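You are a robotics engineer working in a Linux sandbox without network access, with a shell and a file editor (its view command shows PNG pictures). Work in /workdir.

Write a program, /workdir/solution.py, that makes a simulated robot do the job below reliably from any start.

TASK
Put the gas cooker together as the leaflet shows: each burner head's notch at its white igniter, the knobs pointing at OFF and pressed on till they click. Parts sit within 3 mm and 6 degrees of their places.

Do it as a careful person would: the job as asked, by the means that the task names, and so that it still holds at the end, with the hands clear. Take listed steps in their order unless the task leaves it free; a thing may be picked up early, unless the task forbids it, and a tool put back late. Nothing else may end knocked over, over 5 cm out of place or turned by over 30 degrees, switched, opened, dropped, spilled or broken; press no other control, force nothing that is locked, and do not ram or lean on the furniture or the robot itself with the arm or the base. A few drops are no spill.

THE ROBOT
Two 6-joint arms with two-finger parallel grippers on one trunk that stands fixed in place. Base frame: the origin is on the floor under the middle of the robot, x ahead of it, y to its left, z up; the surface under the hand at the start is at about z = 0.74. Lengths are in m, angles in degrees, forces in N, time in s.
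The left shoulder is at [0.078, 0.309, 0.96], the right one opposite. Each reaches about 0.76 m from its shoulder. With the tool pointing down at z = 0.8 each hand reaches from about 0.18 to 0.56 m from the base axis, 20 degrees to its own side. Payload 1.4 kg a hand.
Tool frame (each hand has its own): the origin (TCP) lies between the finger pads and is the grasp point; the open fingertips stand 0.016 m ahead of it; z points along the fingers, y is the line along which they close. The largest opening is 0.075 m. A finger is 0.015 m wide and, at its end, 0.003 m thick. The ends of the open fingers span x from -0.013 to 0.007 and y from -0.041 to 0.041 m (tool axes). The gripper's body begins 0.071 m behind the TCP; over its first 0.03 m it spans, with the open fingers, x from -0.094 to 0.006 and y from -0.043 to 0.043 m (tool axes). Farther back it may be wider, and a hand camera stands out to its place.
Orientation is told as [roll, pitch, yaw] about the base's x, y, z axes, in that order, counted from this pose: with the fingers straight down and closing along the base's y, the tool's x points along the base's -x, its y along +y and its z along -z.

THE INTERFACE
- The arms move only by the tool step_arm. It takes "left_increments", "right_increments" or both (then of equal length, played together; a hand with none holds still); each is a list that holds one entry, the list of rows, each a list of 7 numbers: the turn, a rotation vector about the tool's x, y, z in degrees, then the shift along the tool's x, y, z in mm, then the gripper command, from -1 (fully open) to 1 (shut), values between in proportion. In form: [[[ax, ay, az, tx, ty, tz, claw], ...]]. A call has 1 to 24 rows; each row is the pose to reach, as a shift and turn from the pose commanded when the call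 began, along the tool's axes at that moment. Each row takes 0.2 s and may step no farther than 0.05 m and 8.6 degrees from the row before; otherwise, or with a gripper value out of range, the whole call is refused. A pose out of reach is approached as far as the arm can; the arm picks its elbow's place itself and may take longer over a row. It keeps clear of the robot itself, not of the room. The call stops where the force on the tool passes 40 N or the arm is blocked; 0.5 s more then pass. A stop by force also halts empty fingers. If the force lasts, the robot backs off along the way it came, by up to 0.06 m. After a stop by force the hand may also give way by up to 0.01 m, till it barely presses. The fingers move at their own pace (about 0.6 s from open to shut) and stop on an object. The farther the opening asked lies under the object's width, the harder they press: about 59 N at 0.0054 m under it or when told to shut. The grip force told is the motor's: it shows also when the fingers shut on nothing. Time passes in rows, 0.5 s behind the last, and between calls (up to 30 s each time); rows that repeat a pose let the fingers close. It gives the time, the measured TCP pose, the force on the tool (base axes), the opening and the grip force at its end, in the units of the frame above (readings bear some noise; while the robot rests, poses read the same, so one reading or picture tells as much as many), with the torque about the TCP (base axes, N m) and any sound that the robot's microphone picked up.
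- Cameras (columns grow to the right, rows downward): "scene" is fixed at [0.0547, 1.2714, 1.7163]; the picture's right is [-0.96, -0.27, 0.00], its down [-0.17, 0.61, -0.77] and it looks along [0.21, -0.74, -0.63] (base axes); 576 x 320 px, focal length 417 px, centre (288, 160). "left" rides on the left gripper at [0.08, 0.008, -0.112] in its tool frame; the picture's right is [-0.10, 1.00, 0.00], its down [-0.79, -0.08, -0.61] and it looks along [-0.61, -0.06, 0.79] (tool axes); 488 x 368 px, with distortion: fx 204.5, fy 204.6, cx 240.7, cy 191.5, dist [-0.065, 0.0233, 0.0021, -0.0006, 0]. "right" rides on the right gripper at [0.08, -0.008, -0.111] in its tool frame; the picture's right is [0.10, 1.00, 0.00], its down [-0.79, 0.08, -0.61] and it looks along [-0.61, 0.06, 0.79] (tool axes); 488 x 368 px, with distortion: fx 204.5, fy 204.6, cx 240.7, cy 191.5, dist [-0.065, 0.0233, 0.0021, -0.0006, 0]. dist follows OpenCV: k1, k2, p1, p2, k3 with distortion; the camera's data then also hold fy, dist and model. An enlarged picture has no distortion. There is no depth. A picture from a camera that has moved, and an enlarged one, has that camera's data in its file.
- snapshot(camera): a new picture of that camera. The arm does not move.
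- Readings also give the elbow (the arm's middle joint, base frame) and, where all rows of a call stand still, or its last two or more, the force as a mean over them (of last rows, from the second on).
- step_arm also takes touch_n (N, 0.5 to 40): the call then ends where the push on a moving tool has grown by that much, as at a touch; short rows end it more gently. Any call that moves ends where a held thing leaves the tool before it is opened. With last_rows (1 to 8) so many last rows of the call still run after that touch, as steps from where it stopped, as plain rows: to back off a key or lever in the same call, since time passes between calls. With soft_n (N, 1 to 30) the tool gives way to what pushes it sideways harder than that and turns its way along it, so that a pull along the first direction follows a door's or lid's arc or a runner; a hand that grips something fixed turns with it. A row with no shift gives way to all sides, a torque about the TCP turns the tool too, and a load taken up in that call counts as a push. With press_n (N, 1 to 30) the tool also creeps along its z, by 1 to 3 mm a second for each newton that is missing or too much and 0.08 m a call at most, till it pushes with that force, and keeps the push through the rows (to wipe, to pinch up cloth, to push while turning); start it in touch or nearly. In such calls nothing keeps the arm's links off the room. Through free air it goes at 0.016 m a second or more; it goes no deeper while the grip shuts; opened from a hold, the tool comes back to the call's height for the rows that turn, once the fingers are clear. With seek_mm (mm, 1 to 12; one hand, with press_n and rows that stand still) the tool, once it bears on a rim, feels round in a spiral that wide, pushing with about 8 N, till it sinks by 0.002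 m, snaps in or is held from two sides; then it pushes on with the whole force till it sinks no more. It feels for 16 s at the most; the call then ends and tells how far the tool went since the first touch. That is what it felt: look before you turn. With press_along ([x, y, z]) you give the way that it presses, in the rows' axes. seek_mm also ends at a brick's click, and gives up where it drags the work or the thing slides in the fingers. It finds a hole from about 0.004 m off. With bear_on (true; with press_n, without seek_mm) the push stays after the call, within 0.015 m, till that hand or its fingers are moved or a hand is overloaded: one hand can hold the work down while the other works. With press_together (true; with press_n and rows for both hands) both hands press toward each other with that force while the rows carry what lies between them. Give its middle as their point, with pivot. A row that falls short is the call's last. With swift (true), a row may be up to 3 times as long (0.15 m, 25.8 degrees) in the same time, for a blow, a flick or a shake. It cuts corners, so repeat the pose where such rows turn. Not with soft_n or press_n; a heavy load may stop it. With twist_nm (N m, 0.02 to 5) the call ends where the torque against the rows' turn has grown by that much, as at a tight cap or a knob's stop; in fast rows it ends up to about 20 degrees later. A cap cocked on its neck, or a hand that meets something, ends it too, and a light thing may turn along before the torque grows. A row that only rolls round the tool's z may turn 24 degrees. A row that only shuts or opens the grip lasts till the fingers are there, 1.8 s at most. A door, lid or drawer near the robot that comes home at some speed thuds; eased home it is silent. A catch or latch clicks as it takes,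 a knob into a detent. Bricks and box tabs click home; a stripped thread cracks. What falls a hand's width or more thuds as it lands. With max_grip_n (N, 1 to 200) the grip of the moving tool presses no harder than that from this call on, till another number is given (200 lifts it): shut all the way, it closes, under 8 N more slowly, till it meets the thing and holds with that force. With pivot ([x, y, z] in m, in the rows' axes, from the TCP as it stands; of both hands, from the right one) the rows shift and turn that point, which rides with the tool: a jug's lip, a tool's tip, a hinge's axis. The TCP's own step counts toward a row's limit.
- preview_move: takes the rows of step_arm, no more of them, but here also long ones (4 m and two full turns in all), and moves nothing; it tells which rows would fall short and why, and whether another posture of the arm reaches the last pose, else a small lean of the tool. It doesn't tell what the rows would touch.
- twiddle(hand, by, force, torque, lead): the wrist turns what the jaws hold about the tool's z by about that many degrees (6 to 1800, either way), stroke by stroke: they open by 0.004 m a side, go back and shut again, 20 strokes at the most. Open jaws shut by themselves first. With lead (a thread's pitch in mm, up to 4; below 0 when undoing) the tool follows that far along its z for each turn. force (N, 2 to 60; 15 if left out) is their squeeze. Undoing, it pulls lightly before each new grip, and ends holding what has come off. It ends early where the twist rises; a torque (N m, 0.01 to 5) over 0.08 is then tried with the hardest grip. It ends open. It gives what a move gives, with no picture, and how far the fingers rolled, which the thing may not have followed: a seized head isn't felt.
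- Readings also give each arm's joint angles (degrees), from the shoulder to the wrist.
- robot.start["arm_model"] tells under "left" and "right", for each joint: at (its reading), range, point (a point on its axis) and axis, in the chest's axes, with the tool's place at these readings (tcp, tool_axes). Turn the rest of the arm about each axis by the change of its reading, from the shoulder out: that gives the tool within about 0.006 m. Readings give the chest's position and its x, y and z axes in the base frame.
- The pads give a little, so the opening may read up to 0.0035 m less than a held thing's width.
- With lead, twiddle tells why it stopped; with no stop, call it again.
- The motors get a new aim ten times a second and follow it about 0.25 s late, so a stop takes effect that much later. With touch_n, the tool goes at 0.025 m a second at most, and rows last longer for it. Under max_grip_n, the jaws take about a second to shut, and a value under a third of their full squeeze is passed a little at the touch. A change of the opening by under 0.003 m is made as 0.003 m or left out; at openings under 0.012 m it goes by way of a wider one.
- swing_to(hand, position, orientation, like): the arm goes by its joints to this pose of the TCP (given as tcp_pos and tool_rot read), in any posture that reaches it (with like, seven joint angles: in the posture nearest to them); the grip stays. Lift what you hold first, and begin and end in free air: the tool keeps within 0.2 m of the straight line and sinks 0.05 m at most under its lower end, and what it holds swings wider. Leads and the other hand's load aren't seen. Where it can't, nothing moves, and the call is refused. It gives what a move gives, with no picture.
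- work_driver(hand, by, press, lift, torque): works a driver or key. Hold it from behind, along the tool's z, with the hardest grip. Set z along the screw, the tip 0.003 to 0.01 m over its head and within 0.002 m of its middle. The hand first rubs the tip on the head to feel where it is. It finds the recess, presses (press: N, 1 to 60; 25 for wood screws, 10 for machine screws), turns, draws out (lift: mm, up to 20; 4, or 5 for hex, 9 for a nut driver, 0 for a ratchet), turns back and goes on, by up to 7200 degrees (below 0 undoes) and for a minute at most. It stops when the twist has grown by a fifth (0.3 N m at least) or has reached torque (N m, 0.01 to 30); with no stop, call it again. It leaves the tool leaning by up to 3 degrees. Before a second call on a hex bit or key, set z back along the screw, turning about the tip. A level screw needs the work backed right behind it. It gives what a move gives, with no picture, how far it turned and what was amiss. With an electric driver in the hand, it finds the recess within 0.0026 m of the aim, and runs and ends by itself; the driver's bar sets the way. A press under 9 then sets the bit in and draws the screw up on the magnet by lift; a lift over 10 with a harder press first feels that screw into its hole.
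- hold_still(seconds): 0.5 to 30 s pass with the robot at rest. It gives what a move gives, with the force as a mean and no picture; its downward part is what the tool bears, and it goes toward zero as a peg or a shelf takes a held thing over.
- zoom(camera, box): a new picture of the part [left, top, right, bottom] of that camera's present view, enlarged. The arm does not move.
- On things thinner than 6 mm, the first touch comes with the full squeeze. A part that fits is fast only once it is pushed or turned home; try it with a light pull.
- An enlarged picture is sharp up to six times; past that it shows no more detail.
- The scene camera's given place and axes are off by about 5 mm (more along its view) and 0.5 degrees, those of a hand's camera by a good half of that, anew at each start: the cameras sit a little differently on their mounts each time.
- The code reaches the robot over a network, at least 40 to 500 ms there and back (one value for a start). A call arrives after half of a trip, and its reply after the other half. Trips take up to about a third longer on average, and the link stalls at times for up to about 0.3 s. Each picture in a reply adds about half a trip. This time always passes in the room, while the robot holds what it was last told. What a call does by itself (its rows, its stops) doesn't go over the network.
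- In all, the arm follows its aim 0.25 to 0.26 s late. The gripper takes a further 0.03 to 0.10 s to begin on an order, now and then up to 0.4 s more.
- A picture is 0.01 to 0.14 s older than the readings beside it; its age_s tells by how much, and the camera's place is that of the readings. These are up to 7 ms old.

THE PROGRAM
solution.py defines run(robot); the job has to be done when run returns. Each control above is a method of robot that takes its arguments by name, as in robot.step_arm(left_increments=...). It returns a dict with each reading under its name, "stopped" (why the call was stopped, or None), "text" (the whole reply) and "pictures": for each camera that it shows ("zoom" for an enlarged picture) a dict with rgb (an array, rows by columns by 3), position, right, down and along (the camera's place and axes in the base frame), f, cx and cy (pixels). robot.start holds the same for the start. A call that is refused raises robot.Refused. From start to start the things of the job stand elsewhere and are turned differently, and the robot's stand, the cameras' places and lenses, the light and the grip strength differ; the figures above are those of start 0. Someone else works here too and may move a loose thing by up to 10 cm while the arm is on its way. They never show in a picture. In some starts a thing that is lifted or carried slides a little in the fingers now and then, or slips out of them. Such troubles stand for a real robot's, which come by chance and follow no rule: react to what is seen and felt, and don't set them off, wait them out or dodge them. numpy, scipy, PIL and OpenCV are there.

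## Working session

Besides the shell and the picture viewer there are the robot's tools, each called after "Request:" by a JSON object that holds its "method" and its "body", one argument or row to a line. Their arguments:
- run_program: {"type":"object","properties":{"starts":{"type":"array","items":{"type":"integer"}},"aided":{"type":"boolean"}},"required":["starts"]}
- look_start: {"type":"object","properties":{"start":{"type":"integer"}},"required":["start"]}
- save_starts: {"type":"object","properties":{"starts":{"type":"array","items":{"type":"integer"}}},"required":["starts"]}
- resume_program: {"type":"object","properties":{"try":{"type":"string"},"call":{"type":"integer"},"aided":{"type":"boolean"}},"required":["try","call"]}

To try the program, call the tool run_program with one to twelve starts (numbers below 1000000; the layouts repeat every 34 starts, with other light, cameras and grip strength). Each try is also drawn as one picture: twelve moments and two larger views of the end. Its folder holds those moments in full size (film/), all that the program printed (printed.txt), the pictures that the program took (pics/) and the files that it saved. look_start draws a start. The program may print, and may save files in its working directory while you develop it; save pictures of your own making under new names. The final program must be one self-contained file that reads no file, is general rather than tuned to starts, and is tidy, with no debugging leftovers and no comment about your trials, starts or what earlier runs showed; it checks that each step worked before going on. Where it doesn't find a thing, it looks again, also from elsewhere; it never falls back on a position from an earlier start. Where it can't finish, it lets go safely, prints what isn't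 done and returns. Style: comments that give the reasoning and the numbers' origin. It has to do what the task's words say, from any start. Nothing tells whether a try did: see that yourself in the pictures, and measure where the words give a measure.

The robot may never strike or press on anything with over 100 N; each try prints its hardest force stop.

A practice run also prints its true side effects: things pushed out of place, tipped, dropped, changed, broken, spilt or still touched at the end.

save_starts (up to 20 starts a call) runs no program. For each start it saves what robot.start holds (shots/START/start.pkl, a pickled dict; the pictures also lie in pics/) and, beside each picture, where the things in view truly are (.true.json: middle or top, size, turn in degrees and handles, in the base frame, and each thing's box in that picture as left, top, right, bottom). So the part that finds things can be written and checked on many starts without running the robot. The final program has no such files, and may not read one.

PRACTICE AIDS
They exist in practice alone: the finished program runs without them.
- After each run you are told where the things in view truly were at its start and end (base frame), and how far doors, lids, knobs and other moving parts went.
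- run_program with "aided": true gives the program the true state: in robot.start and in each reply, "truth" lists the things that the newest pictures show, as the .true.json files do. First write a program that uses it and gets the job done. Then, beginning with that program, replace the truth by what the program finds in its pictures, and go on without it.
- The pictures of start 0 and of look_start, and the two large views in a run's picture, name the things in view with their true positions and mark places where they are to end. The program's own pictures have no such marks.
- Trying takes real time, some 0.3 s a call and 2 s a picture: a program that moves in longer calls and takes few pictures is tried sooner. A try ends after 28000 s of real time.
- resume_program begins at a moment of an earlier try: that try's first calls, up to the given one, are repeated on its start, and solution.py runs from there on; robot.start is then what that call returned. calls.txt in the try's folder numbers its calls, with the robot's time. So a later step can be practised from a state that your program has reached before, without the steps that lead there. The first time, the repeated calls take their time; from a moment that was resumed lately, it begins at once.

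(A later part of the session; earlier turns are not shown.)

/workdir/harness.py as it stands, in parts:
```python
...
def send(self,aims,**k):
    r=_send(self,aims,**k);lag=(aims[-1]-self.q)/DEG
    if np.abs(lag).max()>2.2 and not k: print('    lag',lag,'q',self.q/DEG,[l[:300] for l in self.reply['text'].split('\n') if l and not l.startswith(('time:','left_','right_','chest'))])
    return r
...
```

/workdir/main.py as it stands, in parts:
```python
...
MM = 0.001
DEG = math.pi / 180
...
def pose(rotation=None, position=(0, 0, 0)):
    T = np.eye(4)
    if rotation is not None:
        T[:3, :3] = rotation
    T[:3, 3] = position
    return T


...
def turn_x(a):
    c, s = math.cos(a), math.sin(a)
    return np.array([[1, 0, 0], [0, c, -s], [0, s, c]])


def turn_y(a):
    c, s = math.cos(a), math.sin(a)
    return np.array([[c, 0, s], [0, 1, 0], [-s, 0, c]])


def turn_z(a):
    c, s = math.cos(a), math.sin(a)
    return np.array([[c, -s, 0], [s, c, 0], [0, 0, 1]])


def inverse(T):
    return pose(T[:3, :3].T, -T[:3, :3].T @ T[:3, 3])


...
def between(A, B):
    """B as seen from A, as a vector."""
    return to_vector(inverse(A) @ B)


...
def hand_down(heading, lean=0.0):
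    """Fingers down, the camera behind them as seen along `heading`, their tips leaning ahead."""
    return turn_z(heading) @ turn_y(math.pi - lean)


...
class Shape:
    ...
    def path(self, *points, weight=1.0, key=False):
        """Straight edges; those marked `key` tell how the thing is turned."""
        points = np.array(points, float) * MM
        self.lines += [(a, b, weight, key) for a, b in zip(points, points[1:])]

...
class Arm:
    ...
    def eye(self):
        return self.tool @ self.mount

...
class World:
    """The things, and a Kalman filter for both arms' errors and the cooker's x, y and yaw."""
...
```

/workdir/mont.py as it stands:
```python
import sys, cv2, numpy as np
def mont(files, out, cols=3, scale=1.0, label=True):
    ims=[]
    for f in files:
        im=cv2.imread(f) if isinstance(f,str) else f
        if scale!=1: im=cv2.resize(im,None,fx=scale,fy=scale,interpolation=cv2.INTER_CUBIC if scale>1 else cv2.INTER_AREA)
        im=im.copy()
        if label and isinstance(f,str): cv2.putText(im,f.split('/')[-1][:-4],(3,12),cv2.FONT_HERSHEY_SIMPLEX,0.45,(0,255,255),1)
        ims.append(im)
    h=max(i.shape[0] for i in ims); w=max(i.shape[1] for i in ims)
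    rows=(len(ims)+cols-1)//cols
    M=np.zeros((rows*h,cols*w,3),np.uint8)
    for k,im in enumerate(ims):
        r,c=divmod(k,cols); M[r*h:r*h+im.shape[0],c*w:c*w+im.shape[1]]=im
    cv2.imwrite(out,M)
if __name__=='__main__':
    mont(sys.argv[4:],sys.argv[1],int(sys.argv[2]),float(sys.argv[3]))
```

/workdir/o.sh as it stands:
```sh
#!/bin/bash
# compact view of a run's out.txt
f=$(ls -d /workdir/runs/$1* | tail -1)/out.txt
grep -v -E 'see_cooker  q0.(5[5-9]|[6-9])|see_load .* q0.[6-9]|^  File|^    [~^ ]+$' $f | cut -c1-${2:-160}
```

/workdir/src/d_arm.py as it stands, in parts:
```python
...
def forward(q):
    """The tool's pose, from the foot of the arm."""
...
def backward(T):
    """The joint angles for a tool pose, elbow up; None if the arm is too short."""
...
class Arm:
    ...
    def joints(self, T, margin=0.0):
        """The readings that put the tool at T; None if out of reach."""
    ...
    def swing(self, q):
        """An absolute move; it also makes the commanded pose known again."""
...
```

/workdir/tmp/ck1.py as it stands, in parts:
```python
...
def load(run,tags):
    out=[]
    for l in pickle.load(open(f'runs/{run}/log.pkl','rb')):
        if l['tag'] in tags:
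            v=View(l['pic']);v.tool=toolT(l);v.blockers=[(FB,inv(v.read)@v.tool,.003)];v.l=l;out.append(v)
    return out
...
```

```bash
cd /workdir; ./o.sh 015
```

```text
tray left 0.3 t=24
     015_see_part tray q0.93 k0.00 [-11.6 -4.5 -1.2|-0.2 -0.3 -0.0]
     016_see_part tray q0.92 k0.00 [1.0 -0.9 -0.9|-0.3 -0.1 -0.0]
   width 4.7 for 3.0
   held [-0.1  0.4 -2.1  1.6 -0.2 -0.1]
   miss [-2.   5.5 43.7  0.9 -0.4 -1.2]
   miss [ 0.4 -2.3 16.1 -0.5  0.4  0.5]
   miss [-0.1 -1.1 10.7 -0.3  0.   0.1]
   miss [ 2.8  1.5  6.9  0.5 -0.8  0.1]
   miss [-0.9  0.2  9.1  0.1  0.  -0.1]
   miss [-1.7 -1.6  4.7 -0.7  0.5  0.1]
     038_see_seated tray q0.90 k0.00 [-0.7 -0.8 -0.3|0.1 0.1 -0.0]
   SEATED tray [-0.67 -0.77 -0.26  0.1   0.1  -0.  ]
tray right 0.3 t=40
     039_see_part tray q0.96 k0.00 [-5.7 5.9 -4.0|-0.3 -0.3 -0.0]
     040_see_part tray q0.88 k0.00 [0.8 -0.5 -2.8|-0.2 -0.4 -0.0]
   width 4.3 for 3.0
   held [ 1.3  0.3 -1.  -0.5 -0.8 -0.3]
   miss [-4.5 -0.3 48.1 -0.7  0.3 -0.4]
   miss [ 1.3 -0.1 14.5  0.4 -0.6  0. ]
   miss [-0.4 -1.6  9.2 -0.1 -0.2  0.3]
   miss [-0.7  0.3  9.3  0.1  0.1 -0.1]
   miss [-0.8 -0.4 -0.4  0.1  0.4  0. ]
     057_see_cooker  q0.54 k0.00 [0.3 0.4 1.1|-0.1 0.0 0.1]
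     059_see_seated tray q0.86 k0.00 [0.2 -0.2 -0.4|-0.1 -0.1 0.0]
   SEATED tray [ 0.24 -0.25 -0.45 -0.07 -0.1   0.  ]
large head right 2.5 t=106
     060_see_part large head q0.94 k0.90 [7.9 -5.5 1.1|0.3 0.3 -0.3]
     061_see_part large head q0.91 k0.92 [-1.7 0.7 -0.2|0.3 0.5 0.3]
   width 56.4 for 56.0
   held [0.1 1.7 1.5 0.5 0.1 0.2]
large head left 0.4 t=77
     064_see_part large head q0.91 k0.90 [3.5 -2.3 2.6|0.1 -0.4 0.0]
     065_see_part large head q0.87 k0.93 [1.2 -0.6 2.0|0.1 -0.5 -0.2]
   width 57.0 for 56.0
   held [-0.3 -1.5 -0.9 -0.  -0.4 -0.1]
   miss [-4.8  2.8 52.3  1.5  0.   0.7]
   miss [ 2.1  2.9 33.1  1.   0.1 -0.2]
   miss [ 1.5  1.  18.3  0.1 -0.3 -0.2]
   miss [ 0.9  0.3 16.7  0.1 -0.2 -0.2]
   miss [ 0.4 -1.5 16.3 -0.3 -0.  -0. ]
   miss [ 0.1  1.9 19.3  0.3 -0.  -0. ]
   miss [-0.2  7.1 14.3  2.   0.  -0.2]
     089_see_cooker  q0.43 k0.00 [-0.2 0.2 0.1|0.2 0.1 0.1]
     090_see_seated large head q0.28 k0.11 [0.5 -0.8 0.0|0.7 1.0 -1.7]
small head left 3.0 t=166
     091_see_part small head q0.95 k0.87 [-5.6 -7.3 3.0|0.4 -0.6 0.0]
     092_see_part small head q0.96 k0.91 [-1.4 0.5 1.7|0.6 -0.3 -0.0]
   width 44.6 for 44.0
   held [ 1.7 -0.7  0.1  0.7 -0.6  0.2]
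small head left 0.9 t=190
     095_see_part small head q0.90 k0.87 [3.0 -3.7 -0.4|0.2 0.4 0.7]
     096_see_part small head q0.90 k0.91 [-0.3 0.4 -0.9|0.3 0.4 -0.0]
   width 44.6 for 44.0
   held [-0.3  0.3  0.1  0.4  0.3 -0. ]
   miss [-2.  -1.5 37.2  0.1  0.9  0.8]
   miss [ 1.  -0.6 24.2 -0.1  0.1 -0.2]
   miss [-0.   0.3 18.8 -0.   0.1 -0.2]
   miss [-1.4 -0.5  1.9  0.  -0.4 -0. ]
     111_see_cooker  q0.45 k0.00 [0.2 -0.7 0.4|0.1 0.1 0.5]
     112_see_seated small head q0.84 k0.89 [-2.2 -0.9 2.9|0.1 -0.0 0.0]
   SEATED small head [-2.22 -0.93  2.95  0.06 -0.03  0.02]
flame ring left 0.5 t=220
     113_see_part flame ring q0.89 k0.00 [-6.6 0.0 0.3|0.2 -0.2 -0.0]
     114_see_part flame ring q0.85 k0.00 [0.8 1.9 0.2|0.4 -0.3 -0.0]
   width 56.7 for 56.0
   held [ 0.2 -0.3 -0.1  0.2 -0.2 -0. ]
   miss [-1.3 -4.5 32.4 -0.2 -0.2  0.7]
   miss [ 0.4  3.6 15.8  0.7  0.6 -0.4]
   miss [ 2.3  1.7 10.1  0.  -0.1 -0.2]
   miss [ 0.3 -1.  10.   0.  -0.1 -0.2]
   miss [ 0.5 -0.7  9.9  0.1 -0.1 -0.1]
   miss [-5.1  3.9  8.1  1.2  1.5 -0.1]
     135_see_cooker  q0.45 k0.02 [-0.1 0.5 -0.1|0.1 0.2 0.3]
     136_see_seated flame ring q0.89 k0.00 [2.9 -1.9 3.1|-0.1 -0.0 -0.0]
   SEATED flame ring [ 2.86 -1.88  3.1  -0.12 -0.01 -0.  ]
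large cap left 0.6 t=250
     137_see_part large cap q0.86 k0.00 [-9.3 0.5 -1.2|-0.2 -0.5 0.0]
     138_see_part large cap q0.91 k0.00 [0.2 -0.5 -1.1|-0.3 -0.5 0.0]
   width 57.3 for 59.0
   held [-1.1 -0.8  1.6 -0.2 -0.7  0.3]
   miss [-0.4  1.5 31.1  0.  -0.2  0.1]
   miss [ 1.5 -0.8 10.9  0.3 -0.2 -0.1]
   miss [-0.7 -2.6  7.  -0.2  0.5  0.2]
   miss [ 1.4  0.5  7.7  0.1 -0.3  0. ]
   miss [-0.6 -0.5  9.4 -0.2  0.1 -0. ]
   miss [-2.4 -1.8  6.7 -0.6  0.9 -0.2]
     159_see_cooker  q0.43 k0.00 [-0.1 0.4 -0.4|0.4 0.3 0.3]
     160_see_seated large cap q0.84 k0.00 [0.9 1.3 1.2|0.2 -0.3 -0.0]
   SEATED large cap [ 0.92  1.27  1.17  0.19 -0.34 -0.  ]
small cap left 0.8 t=280
     161_see_part small cap q0.90 k0.00 [1.1 8.1 -2.0|-0.4 -0.1 -0.0]
     162_see_part small cap q0.80 k0.00 [1.1 0.5 -1.2|-0.2 -0.2 -3.0]
   width 45.3 for 47.0
   held [ 0.3  1.   1.1  0.5 -0.5  0.2]
   miss [-1.1  0.2 31.9  0.1  0.   0.1]
   miss [ 0.7  3.3 17.8  0.5 -0.2  0.1]
   miss [-0.5 -1.   6.2 -0.1  0.   0.1]
   miss [-0.5 -1.5  8.3 -0.4  0.1  0. ]
   miss [0.1 0.6 9.2 0.2 0.  0.1]
     181_see_cooker  q0.54 k0.01 [-0.0 -0.1 -0.1|0.2 -0.0 0.2]
   miss [ 0.6  1.6  5.1  0.5 -0.2 -0.2]
     183_see_cooker  q0.44 k0.00 [0.0 -0.1 -0.2|0.2 -0.1 0.2]
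     184_see_seated small cap q0.93 k0.00 [-0.6 0.6 1.0|-0.1 0.0 -0.0]
   SEATED small cap [-0.56  0.57  1.04 -0.07  0.03 -0.  ]
pan support left 0.9 t=311
     185_see_part pan support q0.73 k0.70 [-12.1 -5.3 -0.3|-0.3 -0.7 -0.2]
     186_see_part pan support q0.70 k0.62 [2.8 -1.4 0.3|-0.3 -0.6 0.1]
   width 3.7 for 3.0
   held [ 0.5 -0.   0.9 -0.3 -0.5 -0.1]
   miss [-0.3  8.  50.1  1.9 -0.2 -0.4]
   miss [ 0.5  0.5 22.8  0.4  0.3 -0.2]
   miss [ 1.5 -0.2 19.   0.1 -0.1  0.1]
   miss [-1.3 -0.3 16.1 -0.1  0.1 -0. ]
   miss [ 1.3  1.8 16.   0.4 -0.4 -0.1]
   miss [ 1.8  1.3 16.2  0.3 -0.5 -0.1]
     206_see_load pan support q0.59 k0.66 [0.3 -0.1 0.1|-0.1 -0.3 0.0]
   miss [-0.8 -1.1  0.5 -0.4 -0.1 -0.2]
     211_see_seated pan support q0.66 k0.65 [-0.7 -0.2 0.6|-0.0 -0.1 -0.1]
   SEATED pan support [-0.67 -0.16  0.58 -0.05 -0.12 -0.11]
pan support right 1.3 t=132
     212_see_part pan support q0.73 k0.73 [-6.9 -8.4 -4.8|0.1 0.4 -0.9]
     213_see_part pan support q0.27 k0.43 [1.3 1.4 1.2|0.2 0.2 0.1]
Traceback (most recent call last):
main.Trouble: the pan support is not where it was
real 479s
```

```bash
cd /workdir; cat > tmp/mv.py <<'E'
import sys,pickle;sys.path[:0]=['/workdir']
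from main import *
np.set_printoptions(precision=2,suppress=True,linewidth=220,formatter={'float':lambda x:'%5.2f'%x})
M=pickle.load(open(f'runs/{sys.argv[1]}/moves.pkl','rb'))
a,b=int(sys.argv[2]),int(sys.argv[3])
for m in M:
    if not a<=m['n']<=b: continue
    P=np.vstack([m['q0'],m['path']]);d=P[-1]-P[-2]
    print(m['n'],m['arm'][0],(m['load'] or '-')[:7].ljust(7),'F' if m['free'] else 'c','d',np.clip(d/DEG,-9,9),'lag',(m['aim']-m['q'])/DEG,'err',(m['q']-P[-1])/DEG,'f',m['lag'][1:4,0]/DEG,'b',m['lag'][1:4,1]/DEG)
E
python tmp/mv.py 015_start2 14 36;  python tmp/mv.py 015_start2 63 135
```

```text
14 r -       F d [-2.47 -1.69  1.65  1.61 -1.23 -1.32] lag [-0.20 -0.54  0.32  0.81 -0.40 -0.27] err [-0.15 -0.08  0.28 -0.15 -0.06 -0.28] f [ 0.79  0.70  0.53] b [ 0.18 -0.11  0.12]
14 l -       F d [ 0.03  0.32  1.19 -2.45 -0.49  1.65] lag [ 0.37  0.44  0.70 -0.75 -0.39  0.71] err [ 0.01  0.31 -0.38  0.01 -0.15 -0.29] f [ 0.70  0.40  0.63] b [ 0.05 -0.08 -0.11]
15 l -       F d [-0.29  3.95 -0.93 -2.90 -0.11 -0.19] lag [-0.14  0.49 -0.21 -0.92 -0.39 -0.34] err [-0.12  0.02 -0.05  0.18 -0.05  0.09] f [ 0.67  0.41  0.63] b [-0.16  0.15 -0.12]
16 l -       c d [ 0.66  2.24 -1.26 -1.26  0.41  0.56] lag [ 0.33  0.51 -0.28 -0.66  0.71  0.52] err [ 0.08 -0.02  0.04 -0.16 -0.44  0.06] f [ 0.66  0.41  0.64] b [-0.17  0.17 -0.18]
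16 l tray    F d [-0.00 -1.93  0.07  1.86 -0.00  0.00] lag [ 0.10 -1.25  0.31 -0.08 -0.10  0.10] err [ 0.07  0.59  0.09  0.72  0.10 -0.10] f [ 0.66  0.41  0.64] b [ 0.00  0.00  0.00]
17 l tray    F d [ 0.00  1.24  0.72 -1.96  0.00  0.00] lag [-0.07  0.58 -0.79 -1.75 -1.04 -0.01] err [-0.27 -0.48  0.30  0.45  0.69  0.45] f [ 0.67  0.40  0.63] b [-0.57 -0.09 -0.67]
20 l tray    F d [ 0.08  1.71  0.34 -2.30 -0.32 -0.18] lag [ 0.22  0.49 -0.00 -1.01 -0.87 -0.37] err [ 0.20  0.07  0.06 -0.69 -0.15 -0.07] f [ 0.68  0.41  0.65] b [-0.12 -0.36 -1.04]
23 l tray    F d [-0.22  0.54  0.23 -0.23  0.41  0.28] lag [-0.19  0.45 -0.06 -0.94 -0.01  0.38] err [-0.08  0.06  0.07 -0.37 -0.21  0.12] f [ 0.68  0.41  0.64] b [-0.17 -0.39 -0.67]
26 l tray    F d [ 0.14 -0.12  0.01  0.38  0.25 -0.05] lag [ 0.08 -1.01 -0.41 -0.61  0.17  0.06] err [-0.14  0.12 -0.01  0.72 -0.25 -0.05] f [ 0.68  0.40  0.64] b [-0.20 -0.42 -0.53]
29 l tray    F d [ 0.13 -0.11  0.04 -0.83  0.18 -0.03] lag [-0.13 -1.00 -0.38 -1.24 -0.21 -0.03] err [ 0.07  0.11 -0.04 -0.07  0.22  0.03] f [ 0.68  0.40  0.54] b [-0.20 -0.42 -0.77]
32 l tray    c d [-0.04  1.91  0.57 -2.56 -0.14  0.03] lag [ 0.10  1.19  0.26 -1.75 -0.60  0.04] err [ 0.04 -0.71 -0.27  0.46 -0.26 -0.03] f [ 0.68  0.40  0.53] b [-0.20 -0.42 -0.75]
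35 l -       c d [-0.46 -1.79  1.16  0.77 -0.29 -0.38] lag [-0.22 -1.07  0.48  0.61 -0.58 -0.37] err [-0.12  0.39 -0.08 -0.07  0.18 -0.05] f [ 0.68  0.40  0.53] b [ 0.00  0.00  0.00]
35 l -       F d [ 0.17 -3.75 -1.33  5.07  0.00  0.00] lag [ 0.00 -0.93 -1.03  1.01  0.00  0.00] err [-0.17  0.25  0.63 -0.47 -0.00  0.00] f [ 0.68  0.40  0.53] b [ 0.00  0.00  0.00]
63 r large h c d [-0.01  1.65  0.15 -1.41  0.14  0.05] lag [-0.05  0.88  0.16 -0.86  0.41  0.66] err [-0.15 -0.24  0.48  0.57 -0.07 -0.10] f [ 0.89  0.52  0.64] b [-0.26  0.12  0.35]
63 r -       c d [-0.00 -1.10 -0.54  1.64  0.00 -0.00] lag [-0.01 -1.35 -0.42  0.50  0.10  0.09] err [-0.16  0.46 -0.10  0.14 -0.10 -0.09] f [ 0.89  0.52  0.64] b [ 0.00  0.00  0.00]
63 r -       F d [-1.43 -1.72  0.30  1.33  0.01 -2.42] lag [-0.53 -0.77  0.36  0.66  0.07 -0.59] err [ 0.18 -0.12  0.16 -0.02  0.27  0.11] f [ 0.89  0.52  0.64] b [ 0.00  0.00  0.00]
63 l -       F d [-2.49  1.36 -0.70 -1.41 -0.28 -0.67] lag [ 0.03  0.94 -0.74 -0.43 -0.28 -0.22] err [-0.32 -0.34 -0.04  0.00  0.09 -0.25] f [ 0.69  0.43  0.55] b [-0.10 -0.36  0.12]
64 l -       F d [-0.11  1.33  0.86 -1.93 -0.12 -0.12] lag [-0.20  1.05 -0.08  0.25 -0.41 -0.47] err [-0.03 -0.16  0.18 -0.68  0.15  0.16] f [ 0.72  0.43  0.55] b [ 0.17 -0.33  0.12]
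65 l -       c d [-0.13  1.11  0.37 -1.17 -0.03 -0.03] lag [-0.16  0.86  0.12 -0.31 -0.28 -0.34] err [-0.12  0.12 -0.12  0.18 -0.05 -0.04] f [ 0.73  0.41  0.53] b [ 0.25 -0.41  0.40]
65 l large h F d [ 0.17 -1.60 -0.76  2.36  0.00  0.00] lag [ 0.00 -2.03 -0.67  0.09  0.00 -0.10] err [-0.17  1.30  0.26  0.44  0.00  0.10] f [ 0.73  0.41  0.53] b [ 0.00  0.00  0.00]
66 l large h F d [ 0.00 -0.39  4.81 -4.41  0.00  0.00] lag [ 0.02 -0.50  0.15 -0.66  0.45  0.47] err [ 0.33 -1.50  0.01 -0.28 -0.03 -0.05] f [ 0.73  0.41  0.53] b [-1.27 -0.25 -0.41]
69 l large h F d [-0.16  0.63  0.95 -1.08  0.00  0.09] lag [-0.23  0.40  0.41 -0.85  0.13  0.54] err [-0.24 -0.93 -0.26  0.17 -0.10 -0.07] f [ 0.73  0.41  0.52] b [-1.27 -0.26 -0.16]
72 l large h F d [ 0.13  0.57  0.59 -0.64  0.02  0.02] lag [ 0.19  0.65 -0.02 -0.59  0.10  0.08] err [ 0.07 -0.28  0.32 -0.19  0.35 -0.03] f [ 0.75  0.41  0.52] b [-0.38 -0.10 -0.25]
75 l large h F d [-0.13 -0.07  0.27 -0.10 -0.35 -0.02] lag [ 0.08 -0.92  0.02 -0.39 -0.44  0.03] err [ 0.03 -0.03  0.13 -0.30  0.05  0.02] f [ 0.75  0.41  0.52] b [-0.20 -0.26 -0.17]
78 l large h F d [-0.05 -0.01 -0.19  0.24 -0.24 -0.03] lag [-0.03 -0.31 -0.80  0.09 -0.46  0.01] err [ 0.05  0.11  0.09  0.26  0.04  0.03] f [ 0.75  0.41  0.52] b [-0.20 -0.30 -0.17]
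81 l large h F d [-0.04  0.00 -0.20 -0.13 -0.01  0.03] lag [-0.03 -0.30 -0.24 -0.80 -0.13  0.07] err [ 0.04  0.10 -0.50  0.03  0.11 -0.03] f [ 0.75  0.42  0.50] b [-0.20 -0.33 -0.26]
84 l large h c d [ 0.01  0.40  1.76 -2.00 -0.02 -0.00] lag [-0.04  1.61  1.55 -1.58 -0.15  0.04] err [ 0.05 -1.06 -1.37  0.82  0.14  0.01] f [ 0.75  0.38  0.50] b [-0.20 -0.21 -0.26]
87 l -       c d [-0.01 -0.33 -1.54  1.87 -0.00 -0.01] lag [-0.02 -1.41 -0.70  0.47 -0.11 -0.02] err [ 0.09  0.66  0.32  0.03  0.11  0.02] f [ 0.75  0.38  0.50] b [ 0.00  0.00  0.00]
87 l -       F d [-0.07 -0.26 -5.20  5.46  0.00  0.00] lag [ 0.00 -0.71 -0.78  0.76  0.00  0.00] err [ 0.07 -0.04  0.40 -0.26 -0.00 -0.00] f [ 0.75  0.38  0.50] b [ 0.00  0.00  0.00]
90 l -       F d [ 0.31 -1.27  2.49 -0.43 -0.19 -2.11] lag [ 0.19 -1.11  0.68 -0.40 -0.19 -0.58] err [ 0.16  0.39 -0.54  0.04 -0.23  0.15] f [ 0.75  0.39  0.51] b [ 0.03 -0.26  0.14]
91 l -       F d [-0.35  2.25  0.36 -2.52  0.03 -0.28] lag [-0.19  0.63  0.41 -0.59  0.29 -0.36] err [-0.16 -0.14  0.09  0.20  0.30 -0.16] f [ 0.75  0.41  0.51] b [-0.27  0.08  0.12]
92 l -       c d [-0.14  1.72  0.47 -2.24 -0.16 -0.04] lag [-0.17  0.65  0.48 -0.67 -0.36 -0.54] err [-0.18 -0.07 -0.03  0.20  0.11  0.09] f [ 0.77  0.41  0.51] b [-0.19  0.05  0.04]
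92 l small h F d [ 0.00 -1.24 -0.41  1.65  0.00  0.00] lag [ 0.00 -0.99 -0.78  0.80 -0.10  0.00] err [-0.17  0.22  0.37 -0.29  0.10 -0.00] f [ 0.77  0.41  0.51] b [ 0.00  0.00  0.00]
93 l small h F d [ 0.00  1.29  0.56 -1.85  0.00  0.00] lag [-0.17  0.47  0.67 -0.65  0.22  0.44] err [-0.18  0.09 -0.61  0.41  0.20 -0.01] f [ 0.77  0.41  0.52] b [-0.21 -0.35  0.27]
94 l small h c d [-0.00  1.77  0.77 -2.44 -0.12 -0.02] lag [ 0.01  0.81  0.41 -0.92 -0.35  0.17] err [-0.17 -0.33 -0.35  0.31 -0.07 -0.16] f [ 0.77  0.41  0.52] b [-0.30 -0.35 -0.09]
94 l -       c d [ 0.01 -1.44 -0.55  2.00 -0.00  0.01] lag [ 0.02 -0.81 -0.64  0.59 -0.10  0.02] err [-0.19  0.04  0.23 -0.07  0.10 -0.02] f [ 0.77  0.41  0.52] b [ 0.00  0.00  0.00]
94 l -       F d [ 0.03 -0.70  0.80 -1.02 -0.49 -2.49] lag [ 0.18 -0.60  0.34 -0.48 -0.46 -0.57] err [ 0.17 -0.18  0.07 -0.04  0.04  0.14] f [ 0.77  0.41  0.52] b [ 0.00  0.00  0.00]
95 l -       F d [-0.43  3.43  0.74 -3.95 -0.33 -0.51] lag [-0.12  0.75  0.09 -0.50 -0.54 -0.75] err [-0.23  0.18  0.27  0.00  0.09  0.23] f [ 0.77  0.41  0.52] b [ 0.15 -0.05  0.03]
96 l -       c d [ 0.08  2.50  0.35 -3.09 -0.03 -0.06] lag [ 0.28  0.53  0.44 -0.88 -0.35 -0.34] err [ 0.08  0.28 -0.21  0.39 -0.14 -0.28] f [ 0.75  0.41  0.52] b [ 0.06 -0.18  0.03]
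96 l small h F d [ 0.00 -1.94 -0.41  2.34  0.00  0.00] lag [ 0.10 -0.78 -0.75  0.60  0.00  0.00] err [ 0.07  0.03  0.34 -0.08  0.00 -0.00] f [ 0.75  0.41  0.52] b [ 0.00  0.00  0.00]
97 l small h F d [ 0.00  0.31  2.27 -2.57  0.00  0.00] lag [-0.18  0.62  0.24 -1.03  0.69  0.54] err [-0.17  0.10 -0.16  0.59 -0.27 -0.10] f [ 0.75  0.41  0.52] b [-0.03 -0.33  0.07]
100 l small h F d [ 0.36  1.02  1.65 -2.74  1.27  0.38] lag [ 0.31  0.65  0.52 -1.09  0.76  0.41] err [ 0.04 -0.02 -0.45  0.64 -0.07  0.12] f [ 0.75  0.41  0.52] b [-0.13 -0.33  0.07]
103 l small h F d [-0.07  0.22  1.19 -1.52  0.02 -0.14] lag [ 0.24  0.45  1.08 -1.43  0.33 -0.34] err [ 0.17  0.18 -0.59  0.42 -0.02 -0.06] f [ 0.75  0.41  0.53] b [-0.11  0.08 -0.49]
106 l small h c d [-0.01  0.53  1.57 -2.17 -0.02 -0.14] lag [ 0.04  1.40  0.41 -1.63  0.27 -0.48] err [ 0.19 -0.85  0.38  0.42  0.03  0.08] f [ 0.75  0.41  0.53] b [-0.20  0.38 -0.69]
109 l -       c d [ 0.02 -0.48 -1.30  1.79  0.01  0.02] lag [-0.06 -1.49 -0.98  0.55  0.02  0.04] err [ 0.23  0.74  0.57 -0.02 -0.02 -0.04] f [ 0.75  0.41  0.53] b [ 0.00  0.00  0.00]
109 l -       F d [-0.17 -1.08 -3.76  4.84 -0.00  0.00] lag [ 0.10 -0.63 -1.48  1.27 -0.00 -0.10] err [ 0.07 -0.12  1.06 -0.74  0.00  0.10] f [ 0.75  0.41  0.53] b [ 0.00  0.00  0.00]
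112 l -       F d [ 0.00  1.39  0.91 -2.30  0.00  0.00] lag [-0.27  0.98  0.71 -0.77 -0.31 -0.49] err [ 0.27 -0.13 -0.98  0.64  0.31  0.49] f [ 0.75  0.43  0.55] b [ 0.10 -0.70  0.42]
113 l -       F d [ 0.13  2.55  0.57 -2.99  0.00  0.13] lag [ 0.01  0.88  0.14 -0.34  0.01  0.64] err [ 0.35 -0.03  0.23 -0.17 -0.01 -0.20] f [ 0.75  0.46  0.57] b [ 0.10 -0.09  0.06]
114 l -       c d [-0.67  2.76  0.28 -3.07 -0.11 -0.09] lag [-0.26  0.92  0.15 -0.41 -0.43 -0.41] err [-0.13 -0.06  0.12 -0.03  0.01  0.09] f [ 0.75  0.46  0.57] b [ 0.12 -0.19  0.13]
114 l flame r F d [ 0.00 -1.29 -0.35  1.64  0.00  0.00] lag [-0.20 -1.47 -0.80  0.13 -0.10  0.00] err [ 0.03  0.72  0.34  0.43  0.10 -0.00] f [ 0.75  0.46  0.57] b [ 0.00  0.00  0.00]
115 l flame r F d [ 1.50  1.26 -2.45  1.14  0.04  0.11] lag [-0.02  0.03 -0.10 -0.72  0.59  0.37] err [ 0.37  0.02 -0.69  0.88 -0.17  0.07] f [ 0.75  0.46  0.56] b [-0.71 -0.33 -0.40]
118 l flame r F d [-0.21  0.15  1.73 -2.00  0.08  0.10] lag [-0.29  0.22  0.43 -1.13  0.43  0.37] err [-0.21 -0.19  0.34 -0.61  0.15  0.01] f [ 0.75  0.46  0.56] b [-0.72  0.30 -1.18]
121 l flame r F d [ 0.42  0.87 -0.51  0.52 -0.25 -0.07] lag [ 0.34  0.32 -0.54 -0.30 -0.19 -0.39] err [-0.12 -0.17  0.21 -0.02 -0.15 -0.13] f [ 0.75  0.45  0.54] b [-0.60  0.12 -0.85]
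124 l flame r F d [ 0.14  0.23 -0.41  0.12 -0.03  0.08] lag [ 0.15  0.46 -0.83 -0.19 -0.09  0.15] err [ 0.16 -0.23  0.41 -0.12  0.23  0.22] f [ 0.75  0.45  0.54] b [-0.52  0.03 -0.85]
127 l flame r F d [-0.27  0.23 -0.42  0.14 -0.18 -0.25] lag [-0.36  0.44 -0.98 -0.17 -0.35 -0.56] err [-0.03 -0.13  0.42 -0.14  0.08  0.05] f [ 0.75  0.46  0.54] b [-0.43 -0.10 -0.85]
130 l flame r c d [ 0.05  0.51  1.99 -2.57 -0.20 -0.16] lag [-0.24  1.07  1.16 -1.35 -0.30 -0.50] err [-0.15 -0.71 -0.89 -0.03 -0.00 -0.04] f [ 0.75  0.47  0.54] b [-0.40 -0.20 -0.85]
133 l -       c d [ 0.15 -0.39 -2.69  3.08 -0.01 -0.01] lag [-0.12 -1.14 -0.76  0.52 -0.01 -0.11] err [-0.05  0.39  0.29  0.02  0.01  0.11] f [ 0.75  0.47  0.54] b [ 0.00  0.00  0.00]
133 l -       F d [ 0.07  0.09 -5.85  5.76 -0.00 -0.00] lag [-0.00  0.14 -0.01  0.60 -0.00 -0.00] err [-0.07  0.61 -0.45 -0.06  0.00  0.00] f [ 0.75  0.47  0.54] b [ 0.00  0.00  0.00]
```

```bash
cd /workdir; D=runs/015_start2/ov; python mont.py tmp/m.png 3 0.75 $D/084* $D/087* $D/090* $D/109* $D/112* $D/133* $D/136* $D/160* $D/213*
```

```text
(no output)
```

View /workdir/tmp/m.png

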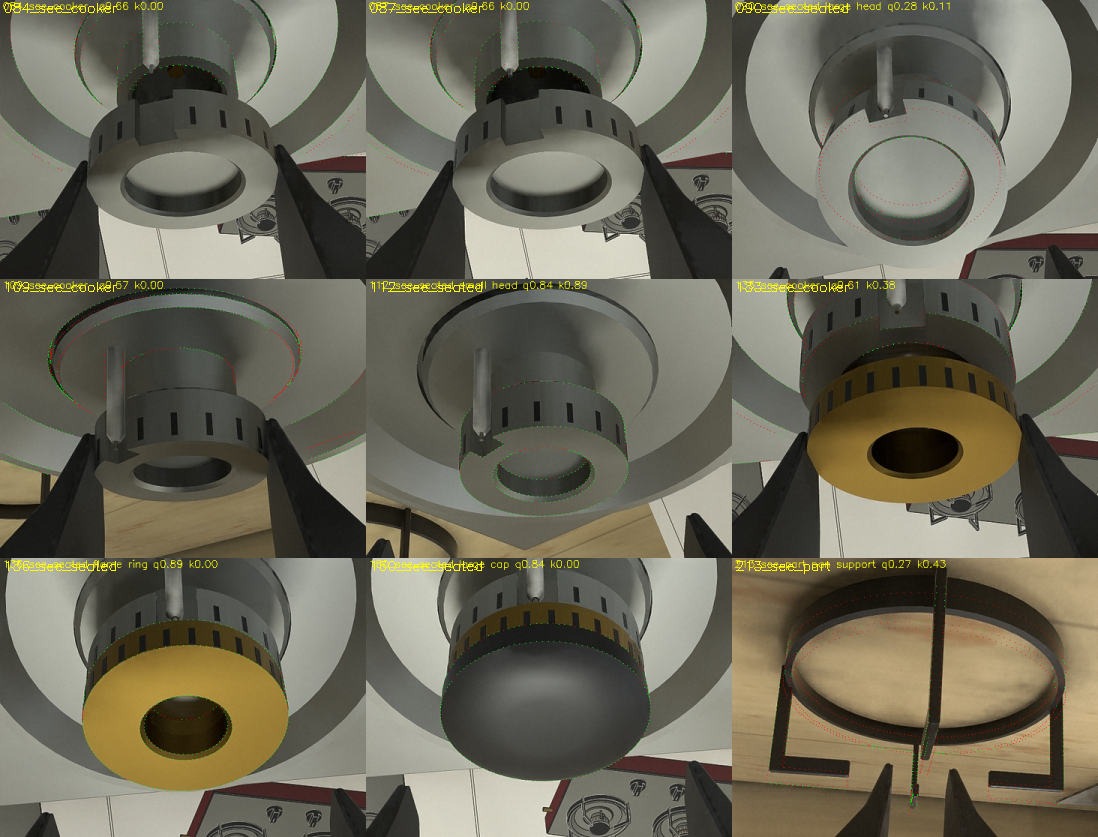

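```bash
cd /workdir; grep -A14 '079_see' runs/015_start2/out.txt | cut -c1-120; cat > tmp/lg.py <<'E'
import sys,pickle;sys.path[:0]=['/workdir','/workdir/tmp']
from main import *
np.set_printoptions(precision=2,suppress=True,linewidth=220)
def load(r): return {l['n']:l for l in pickle.load(open(f'/workdir/runs/{r}/log.pkl','rb'))}
def v6(x): return '[%.1f %.1f %.1f|%.1f %.1f %.1f]'%(*(x[:3]/MM),*(x[3:]/DEG))
E
python - <<'E'
import sys;sys.path[:0]=['/workdir/tmp']
from lg import *
L=load('015_start2')
for n in(78,81,84,87):
    l=L[n];print(n,inverse(l['place'])[:3,3]/MM,l['arms'][0]['q']/DEG,[ (p['f'],p.get('age_s')) for p in l['pics']])
E
```

```text
     079_see_load large head q0.85 k0.90 [0.0 -0.0 0.0|0.0 0.0 0.0]
     081_see_cooker  q0.66 k0.00 [-0.2 -0.2 -0.3|0.5 0.2 0.0]
   miss [ 0.4 -1.5 16.3 -0.3 -0.  -0. ]
     082_see_load large head q0.85 k0.90 [0.0 0.0 -0.0|-0.0 -0.0 -0.0]
     084_see_cooker  q0.66 k0.00 [-0.2 -0.0 -0.3|0.5 0.2 0.1]
   miss [ 0.1  1.9 19.3  0.3 -0.  -0. ]
     085_see_load large head q0.86 k0.91 [0.0 -0.0 0.1|0.2 -0.0 -0.1]
     087_see_cooker  q0.66 k0.00 [-0.1 -0.1 -0.3|0.5 0.2 0.1]
   miss [-0.2  7.1 14.3  2.   0.  -0.2]
     089_see_cooker  q0.43 k0.00 [-0.2 0.2 0.1|0.2 0.1 0.1]
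     090_see_seated large head q0.28 k0.11 [0.5 -0.8 0.0|0.7 1.0 -1.7]
small head left 3.0 t=166
     091_see_part small head q0.95 k0.87 [-5.6 -7.3 3.0|0.4 -0.6 0.0]
     092_see_part small head q0.96 k0.91 [-1.4 0.5 1.7|0.6 -0.3 -0.0]
   width 44.6 for 44.0
78 [-129.13  -75.71  119.91] [ 3.8 55.5 52.1 50.9  6.1 12.6] [(204.5, 0.019), (610.4, 0.035)]
81 [-129.1   -76.93  120.43] [ 3.8 55.6 52.  51.4  5.9 12.6] [(204.5, 0.021), (610.7, 0.034)]
84 [-129.34  -74.68  122.11] [ 3.8 55.7 51.3 51.3  6.  12.6] [(204.5, 0.019), (610.4, 0.046)]
87 [-129.59  -71.92  114.13] [ 3.8 55.3 53.7 48.   6.1 12.6] [(204.5, 0.032), (610.7, 0.045)]
```

```bash
cd /workdir; cat > solution.py <<'E'
import sys
sys.path.insert(0,'/workdir')
from harness import *
@logged
def run(robot):
    w=World(robot);a=w.arms[0];D=[]
    for pi,T in enumerate([pose(hand_down(.3,.1),(.36,.40,.9)),pose(hand_down(.3,.7),(.61,.48,.9))]):
        q0=a.joints(T);a.swing(q0);print(q0/DEG)
        def go(tag,qs):
            a.send(qs);r=a.reply
            D.append(dict(p=pi,tag=tag,aim=qs[-1].copy(),q=a.q.copy(),F=r['left_force'],M=r['left_torque'],pos=r['left_tcp_pos'],rot=r['left_tool_rot']))
        for j in(1,2,3):
            e=np.eye(6)[j]*DEG;x=0
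            for st,n,rows in((.15,12,1),(.6,4,1),(1.5,2,1),(1.5,2,6)):
                for s in[1]*n+[-1]*(2*n)+[1]*n:
                    go((j,st,rows),[q0+e*(x+s*st*(k+1)/rows) for k in range(rows)]);x+=s*st
    pickle.dump(D,open('D.pkl','wb'))
E
```

```text
(no output)
```

Request:
{"method": "run_program", "body": {
  "starts": [2]
}}

```text
start 2: the program ran to its end; ended at 457 s after 482 calls; force stops 0; side effects: none; picture: runs/016_start2/film.png
truly, at the start (base frame, m): gas cooker middle [0.559, 0.215, 0.786], turned -91.0 degrees; burner tray middle [0.386, 0.592, 0.747], turned 164.0 degrees; large burner head middle [0.31, -0.032, 0.753], turned 10.0 degrees; brass flame ring middle [0.325, 0.053, 0.747], turned 177.0 degrees; large burner cap middle [0.366, 0.431, 0.747], turned 173.0 degrees; pan support middle [0.596, 0.623, 0.77], turned 95.0 degrees; burner tray middle [0.449, -0.191, 0.747], turned -144.0 degrees; small burner head middle [0.335, 0.324, 0.753], turned 102.0 degrees; small burner cap middle [0.354, 0.132, 0.747], turned -100.0 degrees; pan support middle [0.674, -0.151, 0.77], turned 50.0 degrees; control knob middle [0.348, 0.202, 0.75], turned 95.0 degrees; control knob middle [0.374, 0.259, 0.75], turned 179.0 degrees
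truly, at the end (base frame, m): gas cooker middle [0.559, 0.215, 0.786], turned -91.0 degrees; burner tray middle [0.386, 0.592, 0.747], turned 164.0 degrees; large burner head middle [0.31, -0.032, 0.753], turned 10.0 degrees; brass flame ring middle [0.325, 0.053, 0.747], turned 177.0 degrees; large burner cap middle [0.366, 0.431, 0.747], turned 173.0 degrees; pan support middle [0.596, 0.623, 0.77], turned 95.0 degrees; burner tray middle [0.449, -0.191, 0.747], turned -144.0 degrees; small burner head middle [0.335, 0.324, 0.753], turned 102.0 degrees; small burner cap middle [0.354, 0.132, 0.747], turned -100.0 degrees; pan support middle [0.674, -0.151, 0.77], turned 50.0 degrees; control knob middle [0.348, 0.202, 0.75], turned 95.0 degrees; control knob middle [0.374, 0.259, 0.75], turned 179.0 degrees; cooker leaflet middle [0.829, 0.268, 0.873], turned -88.0 degrees
```

```bash
cd /workdir; cat runs/016_start2/out.txt; python - <<'E'
import sys;sys.path[:0]=['/workdir/tmp']
from lg import *
D=pickle.load(open('runs/016_start2/D.pkl','rb'))
last=None
for d in D:
    k=(d['p'],d['tag'])
    if k!=last: print('\n',k,end=' ');last=k
    j=d['tag'][0];print('%.0f'%(100*(d['aim']-d['q'])[j]/DEG),end=' ')
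E
```

```text
[ 18.34  16.2  103.66  54.42   0.11   1.14]
[18.26 45.26 66.16 28.48  0.69  0.82]
real 274s

 (0, (1, 0.15, 1)) 55 60 85 90 35 50 65 80 75 50 65 70 55 40 15 10 -5 -20 -35 -50 -65 -80 -95 -60 -75 -90 -75 -80 -95 -80 -85 -70 -95 -110 -95 -110 -95 -80 -65 -50 -25 -20 -5 10 25 40 55 70 
 (0, (1, 0.6, 1)) 70 60 50 50 -0 -60 -90 -110 -100 -100 -90 -100 -40 20 70 70 
 (0, (1, 1.5, 1)) 80 90 -50 -60 -50 -60 80 50 
 (0, (1, 1.5, 6)) 100 90 -50 -90 -80 -100 50 80 
 (0, (2, 0.15, 1)) 1 -14 -9 16 21 36 1 6 -9 -4 11 26 11 -4 -19 -34 -49 -64 -59 -54 -69 -54 -59 -34 -49 -54 -69 -44 -49 -64 -59 -54 -49 -44 -29 -44 -29 -14 -9 16 21 16 31 16 21 -4 11 16 
 (0, (2, 0.6, 1)) 36 16 46 26 -24 -54 -54 -64 -64 -74 -94 -94 -34 16 36 16 
 (0, (2, 1.5, 1)) 16 16 -104 -44 -54 -44 36 16 
 (0, (2, 1.5, 6)) 6 36 -64 -74 -34 -44 26 6 
 (0, (3, 0.15, 1)) 17 32 47 52 57 32 47 62 67 42 57 72 57 42 27 22 -3 -18 -33 -18 -33 -48 -53 -68 -63 -78 -93 -28 -43 -58 -73 -58 -73 -58 -73 -58 -43 -28 -23 2 17 32 37 52 57 72 17 32 
 (0, (3, 0.6, 1)) 42 62 92 92 32 -18 -48 -28 -8 -68 -68 -78 -18 2 42 52 
 (0, (3, 1.5, 1)) 32 42 -28 -68 -48 -78 32 72 
 (0, (3, 1.5, 6)) 62 52 -38 -28 -28 -38 32 62 
 (1, (1, 0.15, 1)) 101 96 101 86 101 106 81 96 101 116 131 76 71 46 31 26 11 -4 -19 -34 -49 -64 -79 -94 -99 -124 -139 -144 -159 -134 -149 -164 -169 -154 -169 -134 -119 -94 -89 -74 -59 -44 -29 -14 1 16 31 36 
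 (1, (1, 0.6, 1)) 86 66 116 136 76 16 -44 -104 -124 -144 -154 -144 -94 -24 26 76 
 (1, (1, 1.5, 1)) 96 116 -24 -134 -114 -134 16 136 
 (1, (1, 1.5, 6)) 136 116 -34 -124 -114 -114 26 136 
 (1, (2, 0.15, 1)) -39 -34 -19 -24 -19 -34 -9 -34 -19 -14 -29 -24 -39 -44 -69 -74 -59 -74 -59 -44 -59 -74 -79 -74 -19 -44 -49 -64 -79 -84 -89 -104 -79 -84 -19 -54 -29 -44 -69 -64 -49 -34 -49 -44 -69 -54 -49 -54 
 (1, (2, 0.6, 1)) -4 -44 -24 -24 -74 -74 -104 -114 -44 -64 -54 -34 -4 -4 -14 -24 
 (1, (2, 1.5, 1)) 16 36 -74 -104 -94 -24 -14 -14 
 (1, (2, 1.5, 6)) -24 -34 -74 -64 -54 -54 26 -44 
 (1, (3, 0.15, 1)) 53 78 83 98 43 58 83 8 33 58 33 48 33 18 3 -12 -37 -52 -27 -42 13 8 -7 -32 -37 -2 -17 -32 33 18 -7 -22 23 -2 -17 18 33 58 33 48 63 68 83 98 113 128 13 28 
 (1, (3, 0.6, 1)) 88 88 78 58 -2 -42 -42 -42 -12 -62 -52 -52 28 58 88 118 
 (1, (3, 1.5, 1)) 118 108 18 -52 -62 -22 58 88 
 (1, (3, 1.5, 6)) 58 98 -12 -52 -22 -42 98 58 
```

```bash
cd /workdir; cat > tmp/sid.py <<'E'
import sys;sys.path[:0]=['/workdir/tmp']
from lg import *
D=pickle.load(open('runs/016_start2/D.pkl','rb'))
def jac(q):
    T=forward(q);J=[]
    for j in range(6):
        w=between(T,forward(q+np.eye(6)[j]*1e-5))*1e5;J.append(np.r_[T[:3,:3]@w[:3],T[:3,:3]@w[3:]])
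    return np.array(J).T
for d in D:
    R=turn_z(d['rot'][2]*DEG)@turn_y(d['rot'][1]*DEG)@turn_x(d['rot'][0]*DEG)@FLIP
    d['T']=pose(R,np.array(d['pos'])-[.06,.3,.96]);d['qi']=backward(d['T'])
    d['tau']=jac(d['q']).T@np.r_[d['F'],d['M']]
if __name__=='__main__':
  print(np.mean([(d['qi']-d['q'])/DEG for d in D if d['p']==1],0),np.std([(d['qi']-d['q'])/DEG for d in D if d['p']==1],0))
  np.set_printoptions(formatter={'float':lambda x:'%5.2f'%x})
  for d in D:
    if d['p']==1 and d['tag']==(2,.15,1): print(d['aim'][1:4]/DEG,d['q'][1:4]/DEG,(d['aim']-d['q'])[1:4]/DEG,d['tau'][1:4])
  for p in(0,1):
   for j in(1,2,3):
    x=np.array([(d['aim']-d['q'])[j]/DEG for d in D if d['p']==p]);y=np.array([d['tau'][j] for d in D if d['p']==p])
    c=np.polyfit(x,y,1);print(p,j,c,np.std(y-np.polyval(c,x)),np.corrcoef(x,y)[0,1])
E
python tmp/sid.py
```

```text
[ 0.   -0.02  0.02  0.    0.01  0.01] [0.03 0.05 0.08 0.07 0.05 0.04]
[45.26 66.31 28.48] [44.20 66.70 28.20] [ 1.06 -0.39  0.28] [-0.25 -0.64 -0.49]
[45.26 66.46 28.48] [44.20 66.80 28.20] [ 1.06 -0.34  0.28] [-0.66 -0.54 -0.22]
[45.26 66.61 28.48] [44.30 66.80 28.20] [ 0.96 -0.19  0.28] [-0.07  0.74  0.74]
[45.26 66.76 28.48] [44.20 67.00 28.20] [ 1.06 -0.24  0.28] [-1.20 -1.16 -0.57]
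[45.26 66.91 28.48] [44.20 67.10 28.20] [ 1.06 -0.19  0.28] [-0.08  0.17  0.21]
[45.26 67.06 28.48] [44.20 67.40 28.20] [ 1.06 -0.34  0.28] [-1.65 -1.57 -0.79]
[45.26 67.21 28.48] [44.30 67.30 28.20] [ 0.96 -0.09  0.28] [-0.56 -0.05  0.17]
[45.26 67.36 28.48] [44.20 67.70 28.10] [ 1.06 -0.34  0.38] [-1.71 -2.20 -1.34]
[45.26 67.51 28.48] [44.30 67.70 28.20] [ 0.96 -0.19  0.28] [ 0.65  2.29  1.92]
[45.26 67.66 28.48] [44.20 67.80 28.20] [ 1.06 -0.14  0.28] [-0.99 -1.05 -0.58]
[45.26 67.81 28.48] [44.30 68.10 28.20] [ 0.96 -0.29  0.28] [ 0.79  2.42  1.92]
[45.26 67.96 28.48] [44.20 68.20 28.20] [ 1.06 -0.24  0.28] [-0.34 -0.12  0.04]
[45.26 67.81 28.48] [44.30 68.20 28.20] [ 0.96 -0.39  0.28] [-0.51 -0.13  0.08]
[45.26 67.66 28.48] [44.30 68.10 28.30] [ 0.96 -0.44  0.18] [-0.07  0.79  0.79]
[45.26 67.51 28.48] [44.20 68.20 28.20] [ 1.06 -0.69  0.28] [-1.17 -1.34 -0.74]
[45.26 67.36 28.48] [44.30 68.10 28.30] [ 0.96 -0.74  0.18] [ 0.44  1.27  1.02]
[45.26 67.21 28.48] [44.40 67.80 28.40] [ 0.86 -0.59  0.08] [ 1.04  2.27  1.71]
[45.26 67.06 28.48] [44.40 67.80 28.40] [ 0.86 -0.74  0.08] [ 0.62  1.41  1.05]
[45.26 66.91 28.48] [44.50 67.50 28.40] [ 0.76 -0.59  0.08] [ 0.20  0.54  0.45]
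[45.26 66.76 28.48] [44.50 67.20 28.30] [ 0.76 -0.44  0.18] [-0.83 -1.11 -0.68]
[45.26 66.61 28.48] [44.50 67.20 28.30] [ 0.76 -0.59  0.18] [-0.26 -0.00  0.12]
[45.26 66.46 28.48] [44.60 67.20 28.40] [ 0.66 -0.74  0.08] [ 0.72  1.14  0.78]
[45.26 66.31 28.48] [44.50 67.10 28.40] [ 0.76 -0.79  0.08] [-0.49 -0.84 -0.55]
[45.26 66.16 28.48] [44.60 66.90 28.40] [ 0.66 -0.74  0.08] [ 1.06  2.08  1.52]
[45.26 66.01 28.48] [44.70 66.20 28.70] [ 0.56 -0.19 -0.22] [ 0.95  1.89  1.42]
[45.26 65.86 28.48] [44.70 66.30 28.50] [ 0.56 -0.44 -0.02] [ 0.20  0.53  0.45]
[45.26 65.71 28.48] [44.70 66.20 28.60] [ 0.56 -0.49 -0.12] [ 1.93  2.41  1.49]
[45.26 65.56 28.48] [44.70 66.20 28.60] [ 0.56 -0.64 -0.12] [ 2.18  2.88  1.81]
[45.26 65.41 28.48] [44.70 66.20 28.50] [ 0.56 -0.79 -0.02] [ 1.94  2.71  1.80]
[45.26 65.26 28.48] [44.70 66.10 28.60] [ 0.56 -0.84 -0.12] [ 1.04  1.97  1.45]
[45.26 65.11 28.48] [44.70 66.00 28.20] [ 0.56 -0.89  0.28] [ 0.39  1.37  1.15]
[45.26 64.96 28.48] [44.70 66.00 28.20] [ 0.56 -1.04  0.28] [ 1.87  3.71  2.73]
[45.26 64.81 28.48] [44.70 65.60 28.20] [ 0.56 -0.79  0.28] [ 0.51  1.66  1.37]
[45.26 64.66 28.48] [44.80 65.50 28.20] [ 0.46 -0.84  0.28] [ 1.83  3.58  2.70]
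[45.26 64.51 28.48] [44.80 64.70 28.50] [ 0.46 -0.19 -0.02] [ 0.80  0.54  0.19]
[45.26 64.36 28.48] [44.70 64.90 28.10] [ 0.56 -0.54  0.38] [-0.84 -1.42 -1.01]
[45.26 64.51 28.48] [44.70 64.80 28.20] [ 0.56 -0.29  0.28] [-0.25 -0.00  0.10]
[45.26 64.66 28.48] [44.70 65.10 28.10] [ 0.56 -0.44  0.38] [-0.57 -0.84 -0.55]
[45.26 64.81 28.48] [44.80 65.50 28.20] [ 0.46 -0.69  0.28] [ 1.19  3.08  2.43]
[45.26 64.96 28.48] [44.70 65.60 28.10] [ 0.56 -0.64  0.38] [-0.44 -0.42 -0.23]
[45.26 65.11 28.48] [44.70 65.60 28.20] [ 0.56 -0.49  0.28] [ 0.47  0.98  0.74]
[45.26 65.26 28.48] [44.70 65.60 28.10] [ 0.56 -0.34  0.38] [-0.95 -1.33 -0.85]
[45.26 65.41 28.48] [44.70 65.90 28.10] [ 0.56 -0.49  0.38] [-0.72 -1.28 -0.91]
[45.26 65.56 28.48] [44.60 66.00 28.00] [ 0.66 -0.44  0.48] [-1.17 -1.76 -1.17]
[45.26 65.71 28.48] [44.70 66.40 28.10] [ 0.56 -0.69  0.38] [ 1.01  2.78  2.20]
[45.26 65.86 28.48] [44.70 66.40 28.00] [ 0.56 -0.54  0.48] [ 0.14  0.23  0.16]
[45.26 66.01 28.48] [44.70 66.50 28.00] [ 0.56 -0.49  0.48] [-0.86 -1.18 -0.78]
[45.26 66.16 28.48] [44.70 66.70 28.00] [ 0.56 -0.54  0.48] [ 0.40  1.34  1.11]
0 1 [-0.15  0.00] 0.382294346224718 -0.1725697661567452
0 2 [-1.87 -0.16] 0.849632121448938 -0.4585003499864589
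0 3 [-0.47  0.06] 0.624622207026665 -0.22225549092069624
1 1 [-0.47  0.31] 0.7898474273600851 -0.36682967967293173
1 2 [-1.20 -0.07] 1.3796602694840594 -0.23769420440213748
1 3 [-0.72  0.39] 1.0198914095184672 -0.23803860570520385
```

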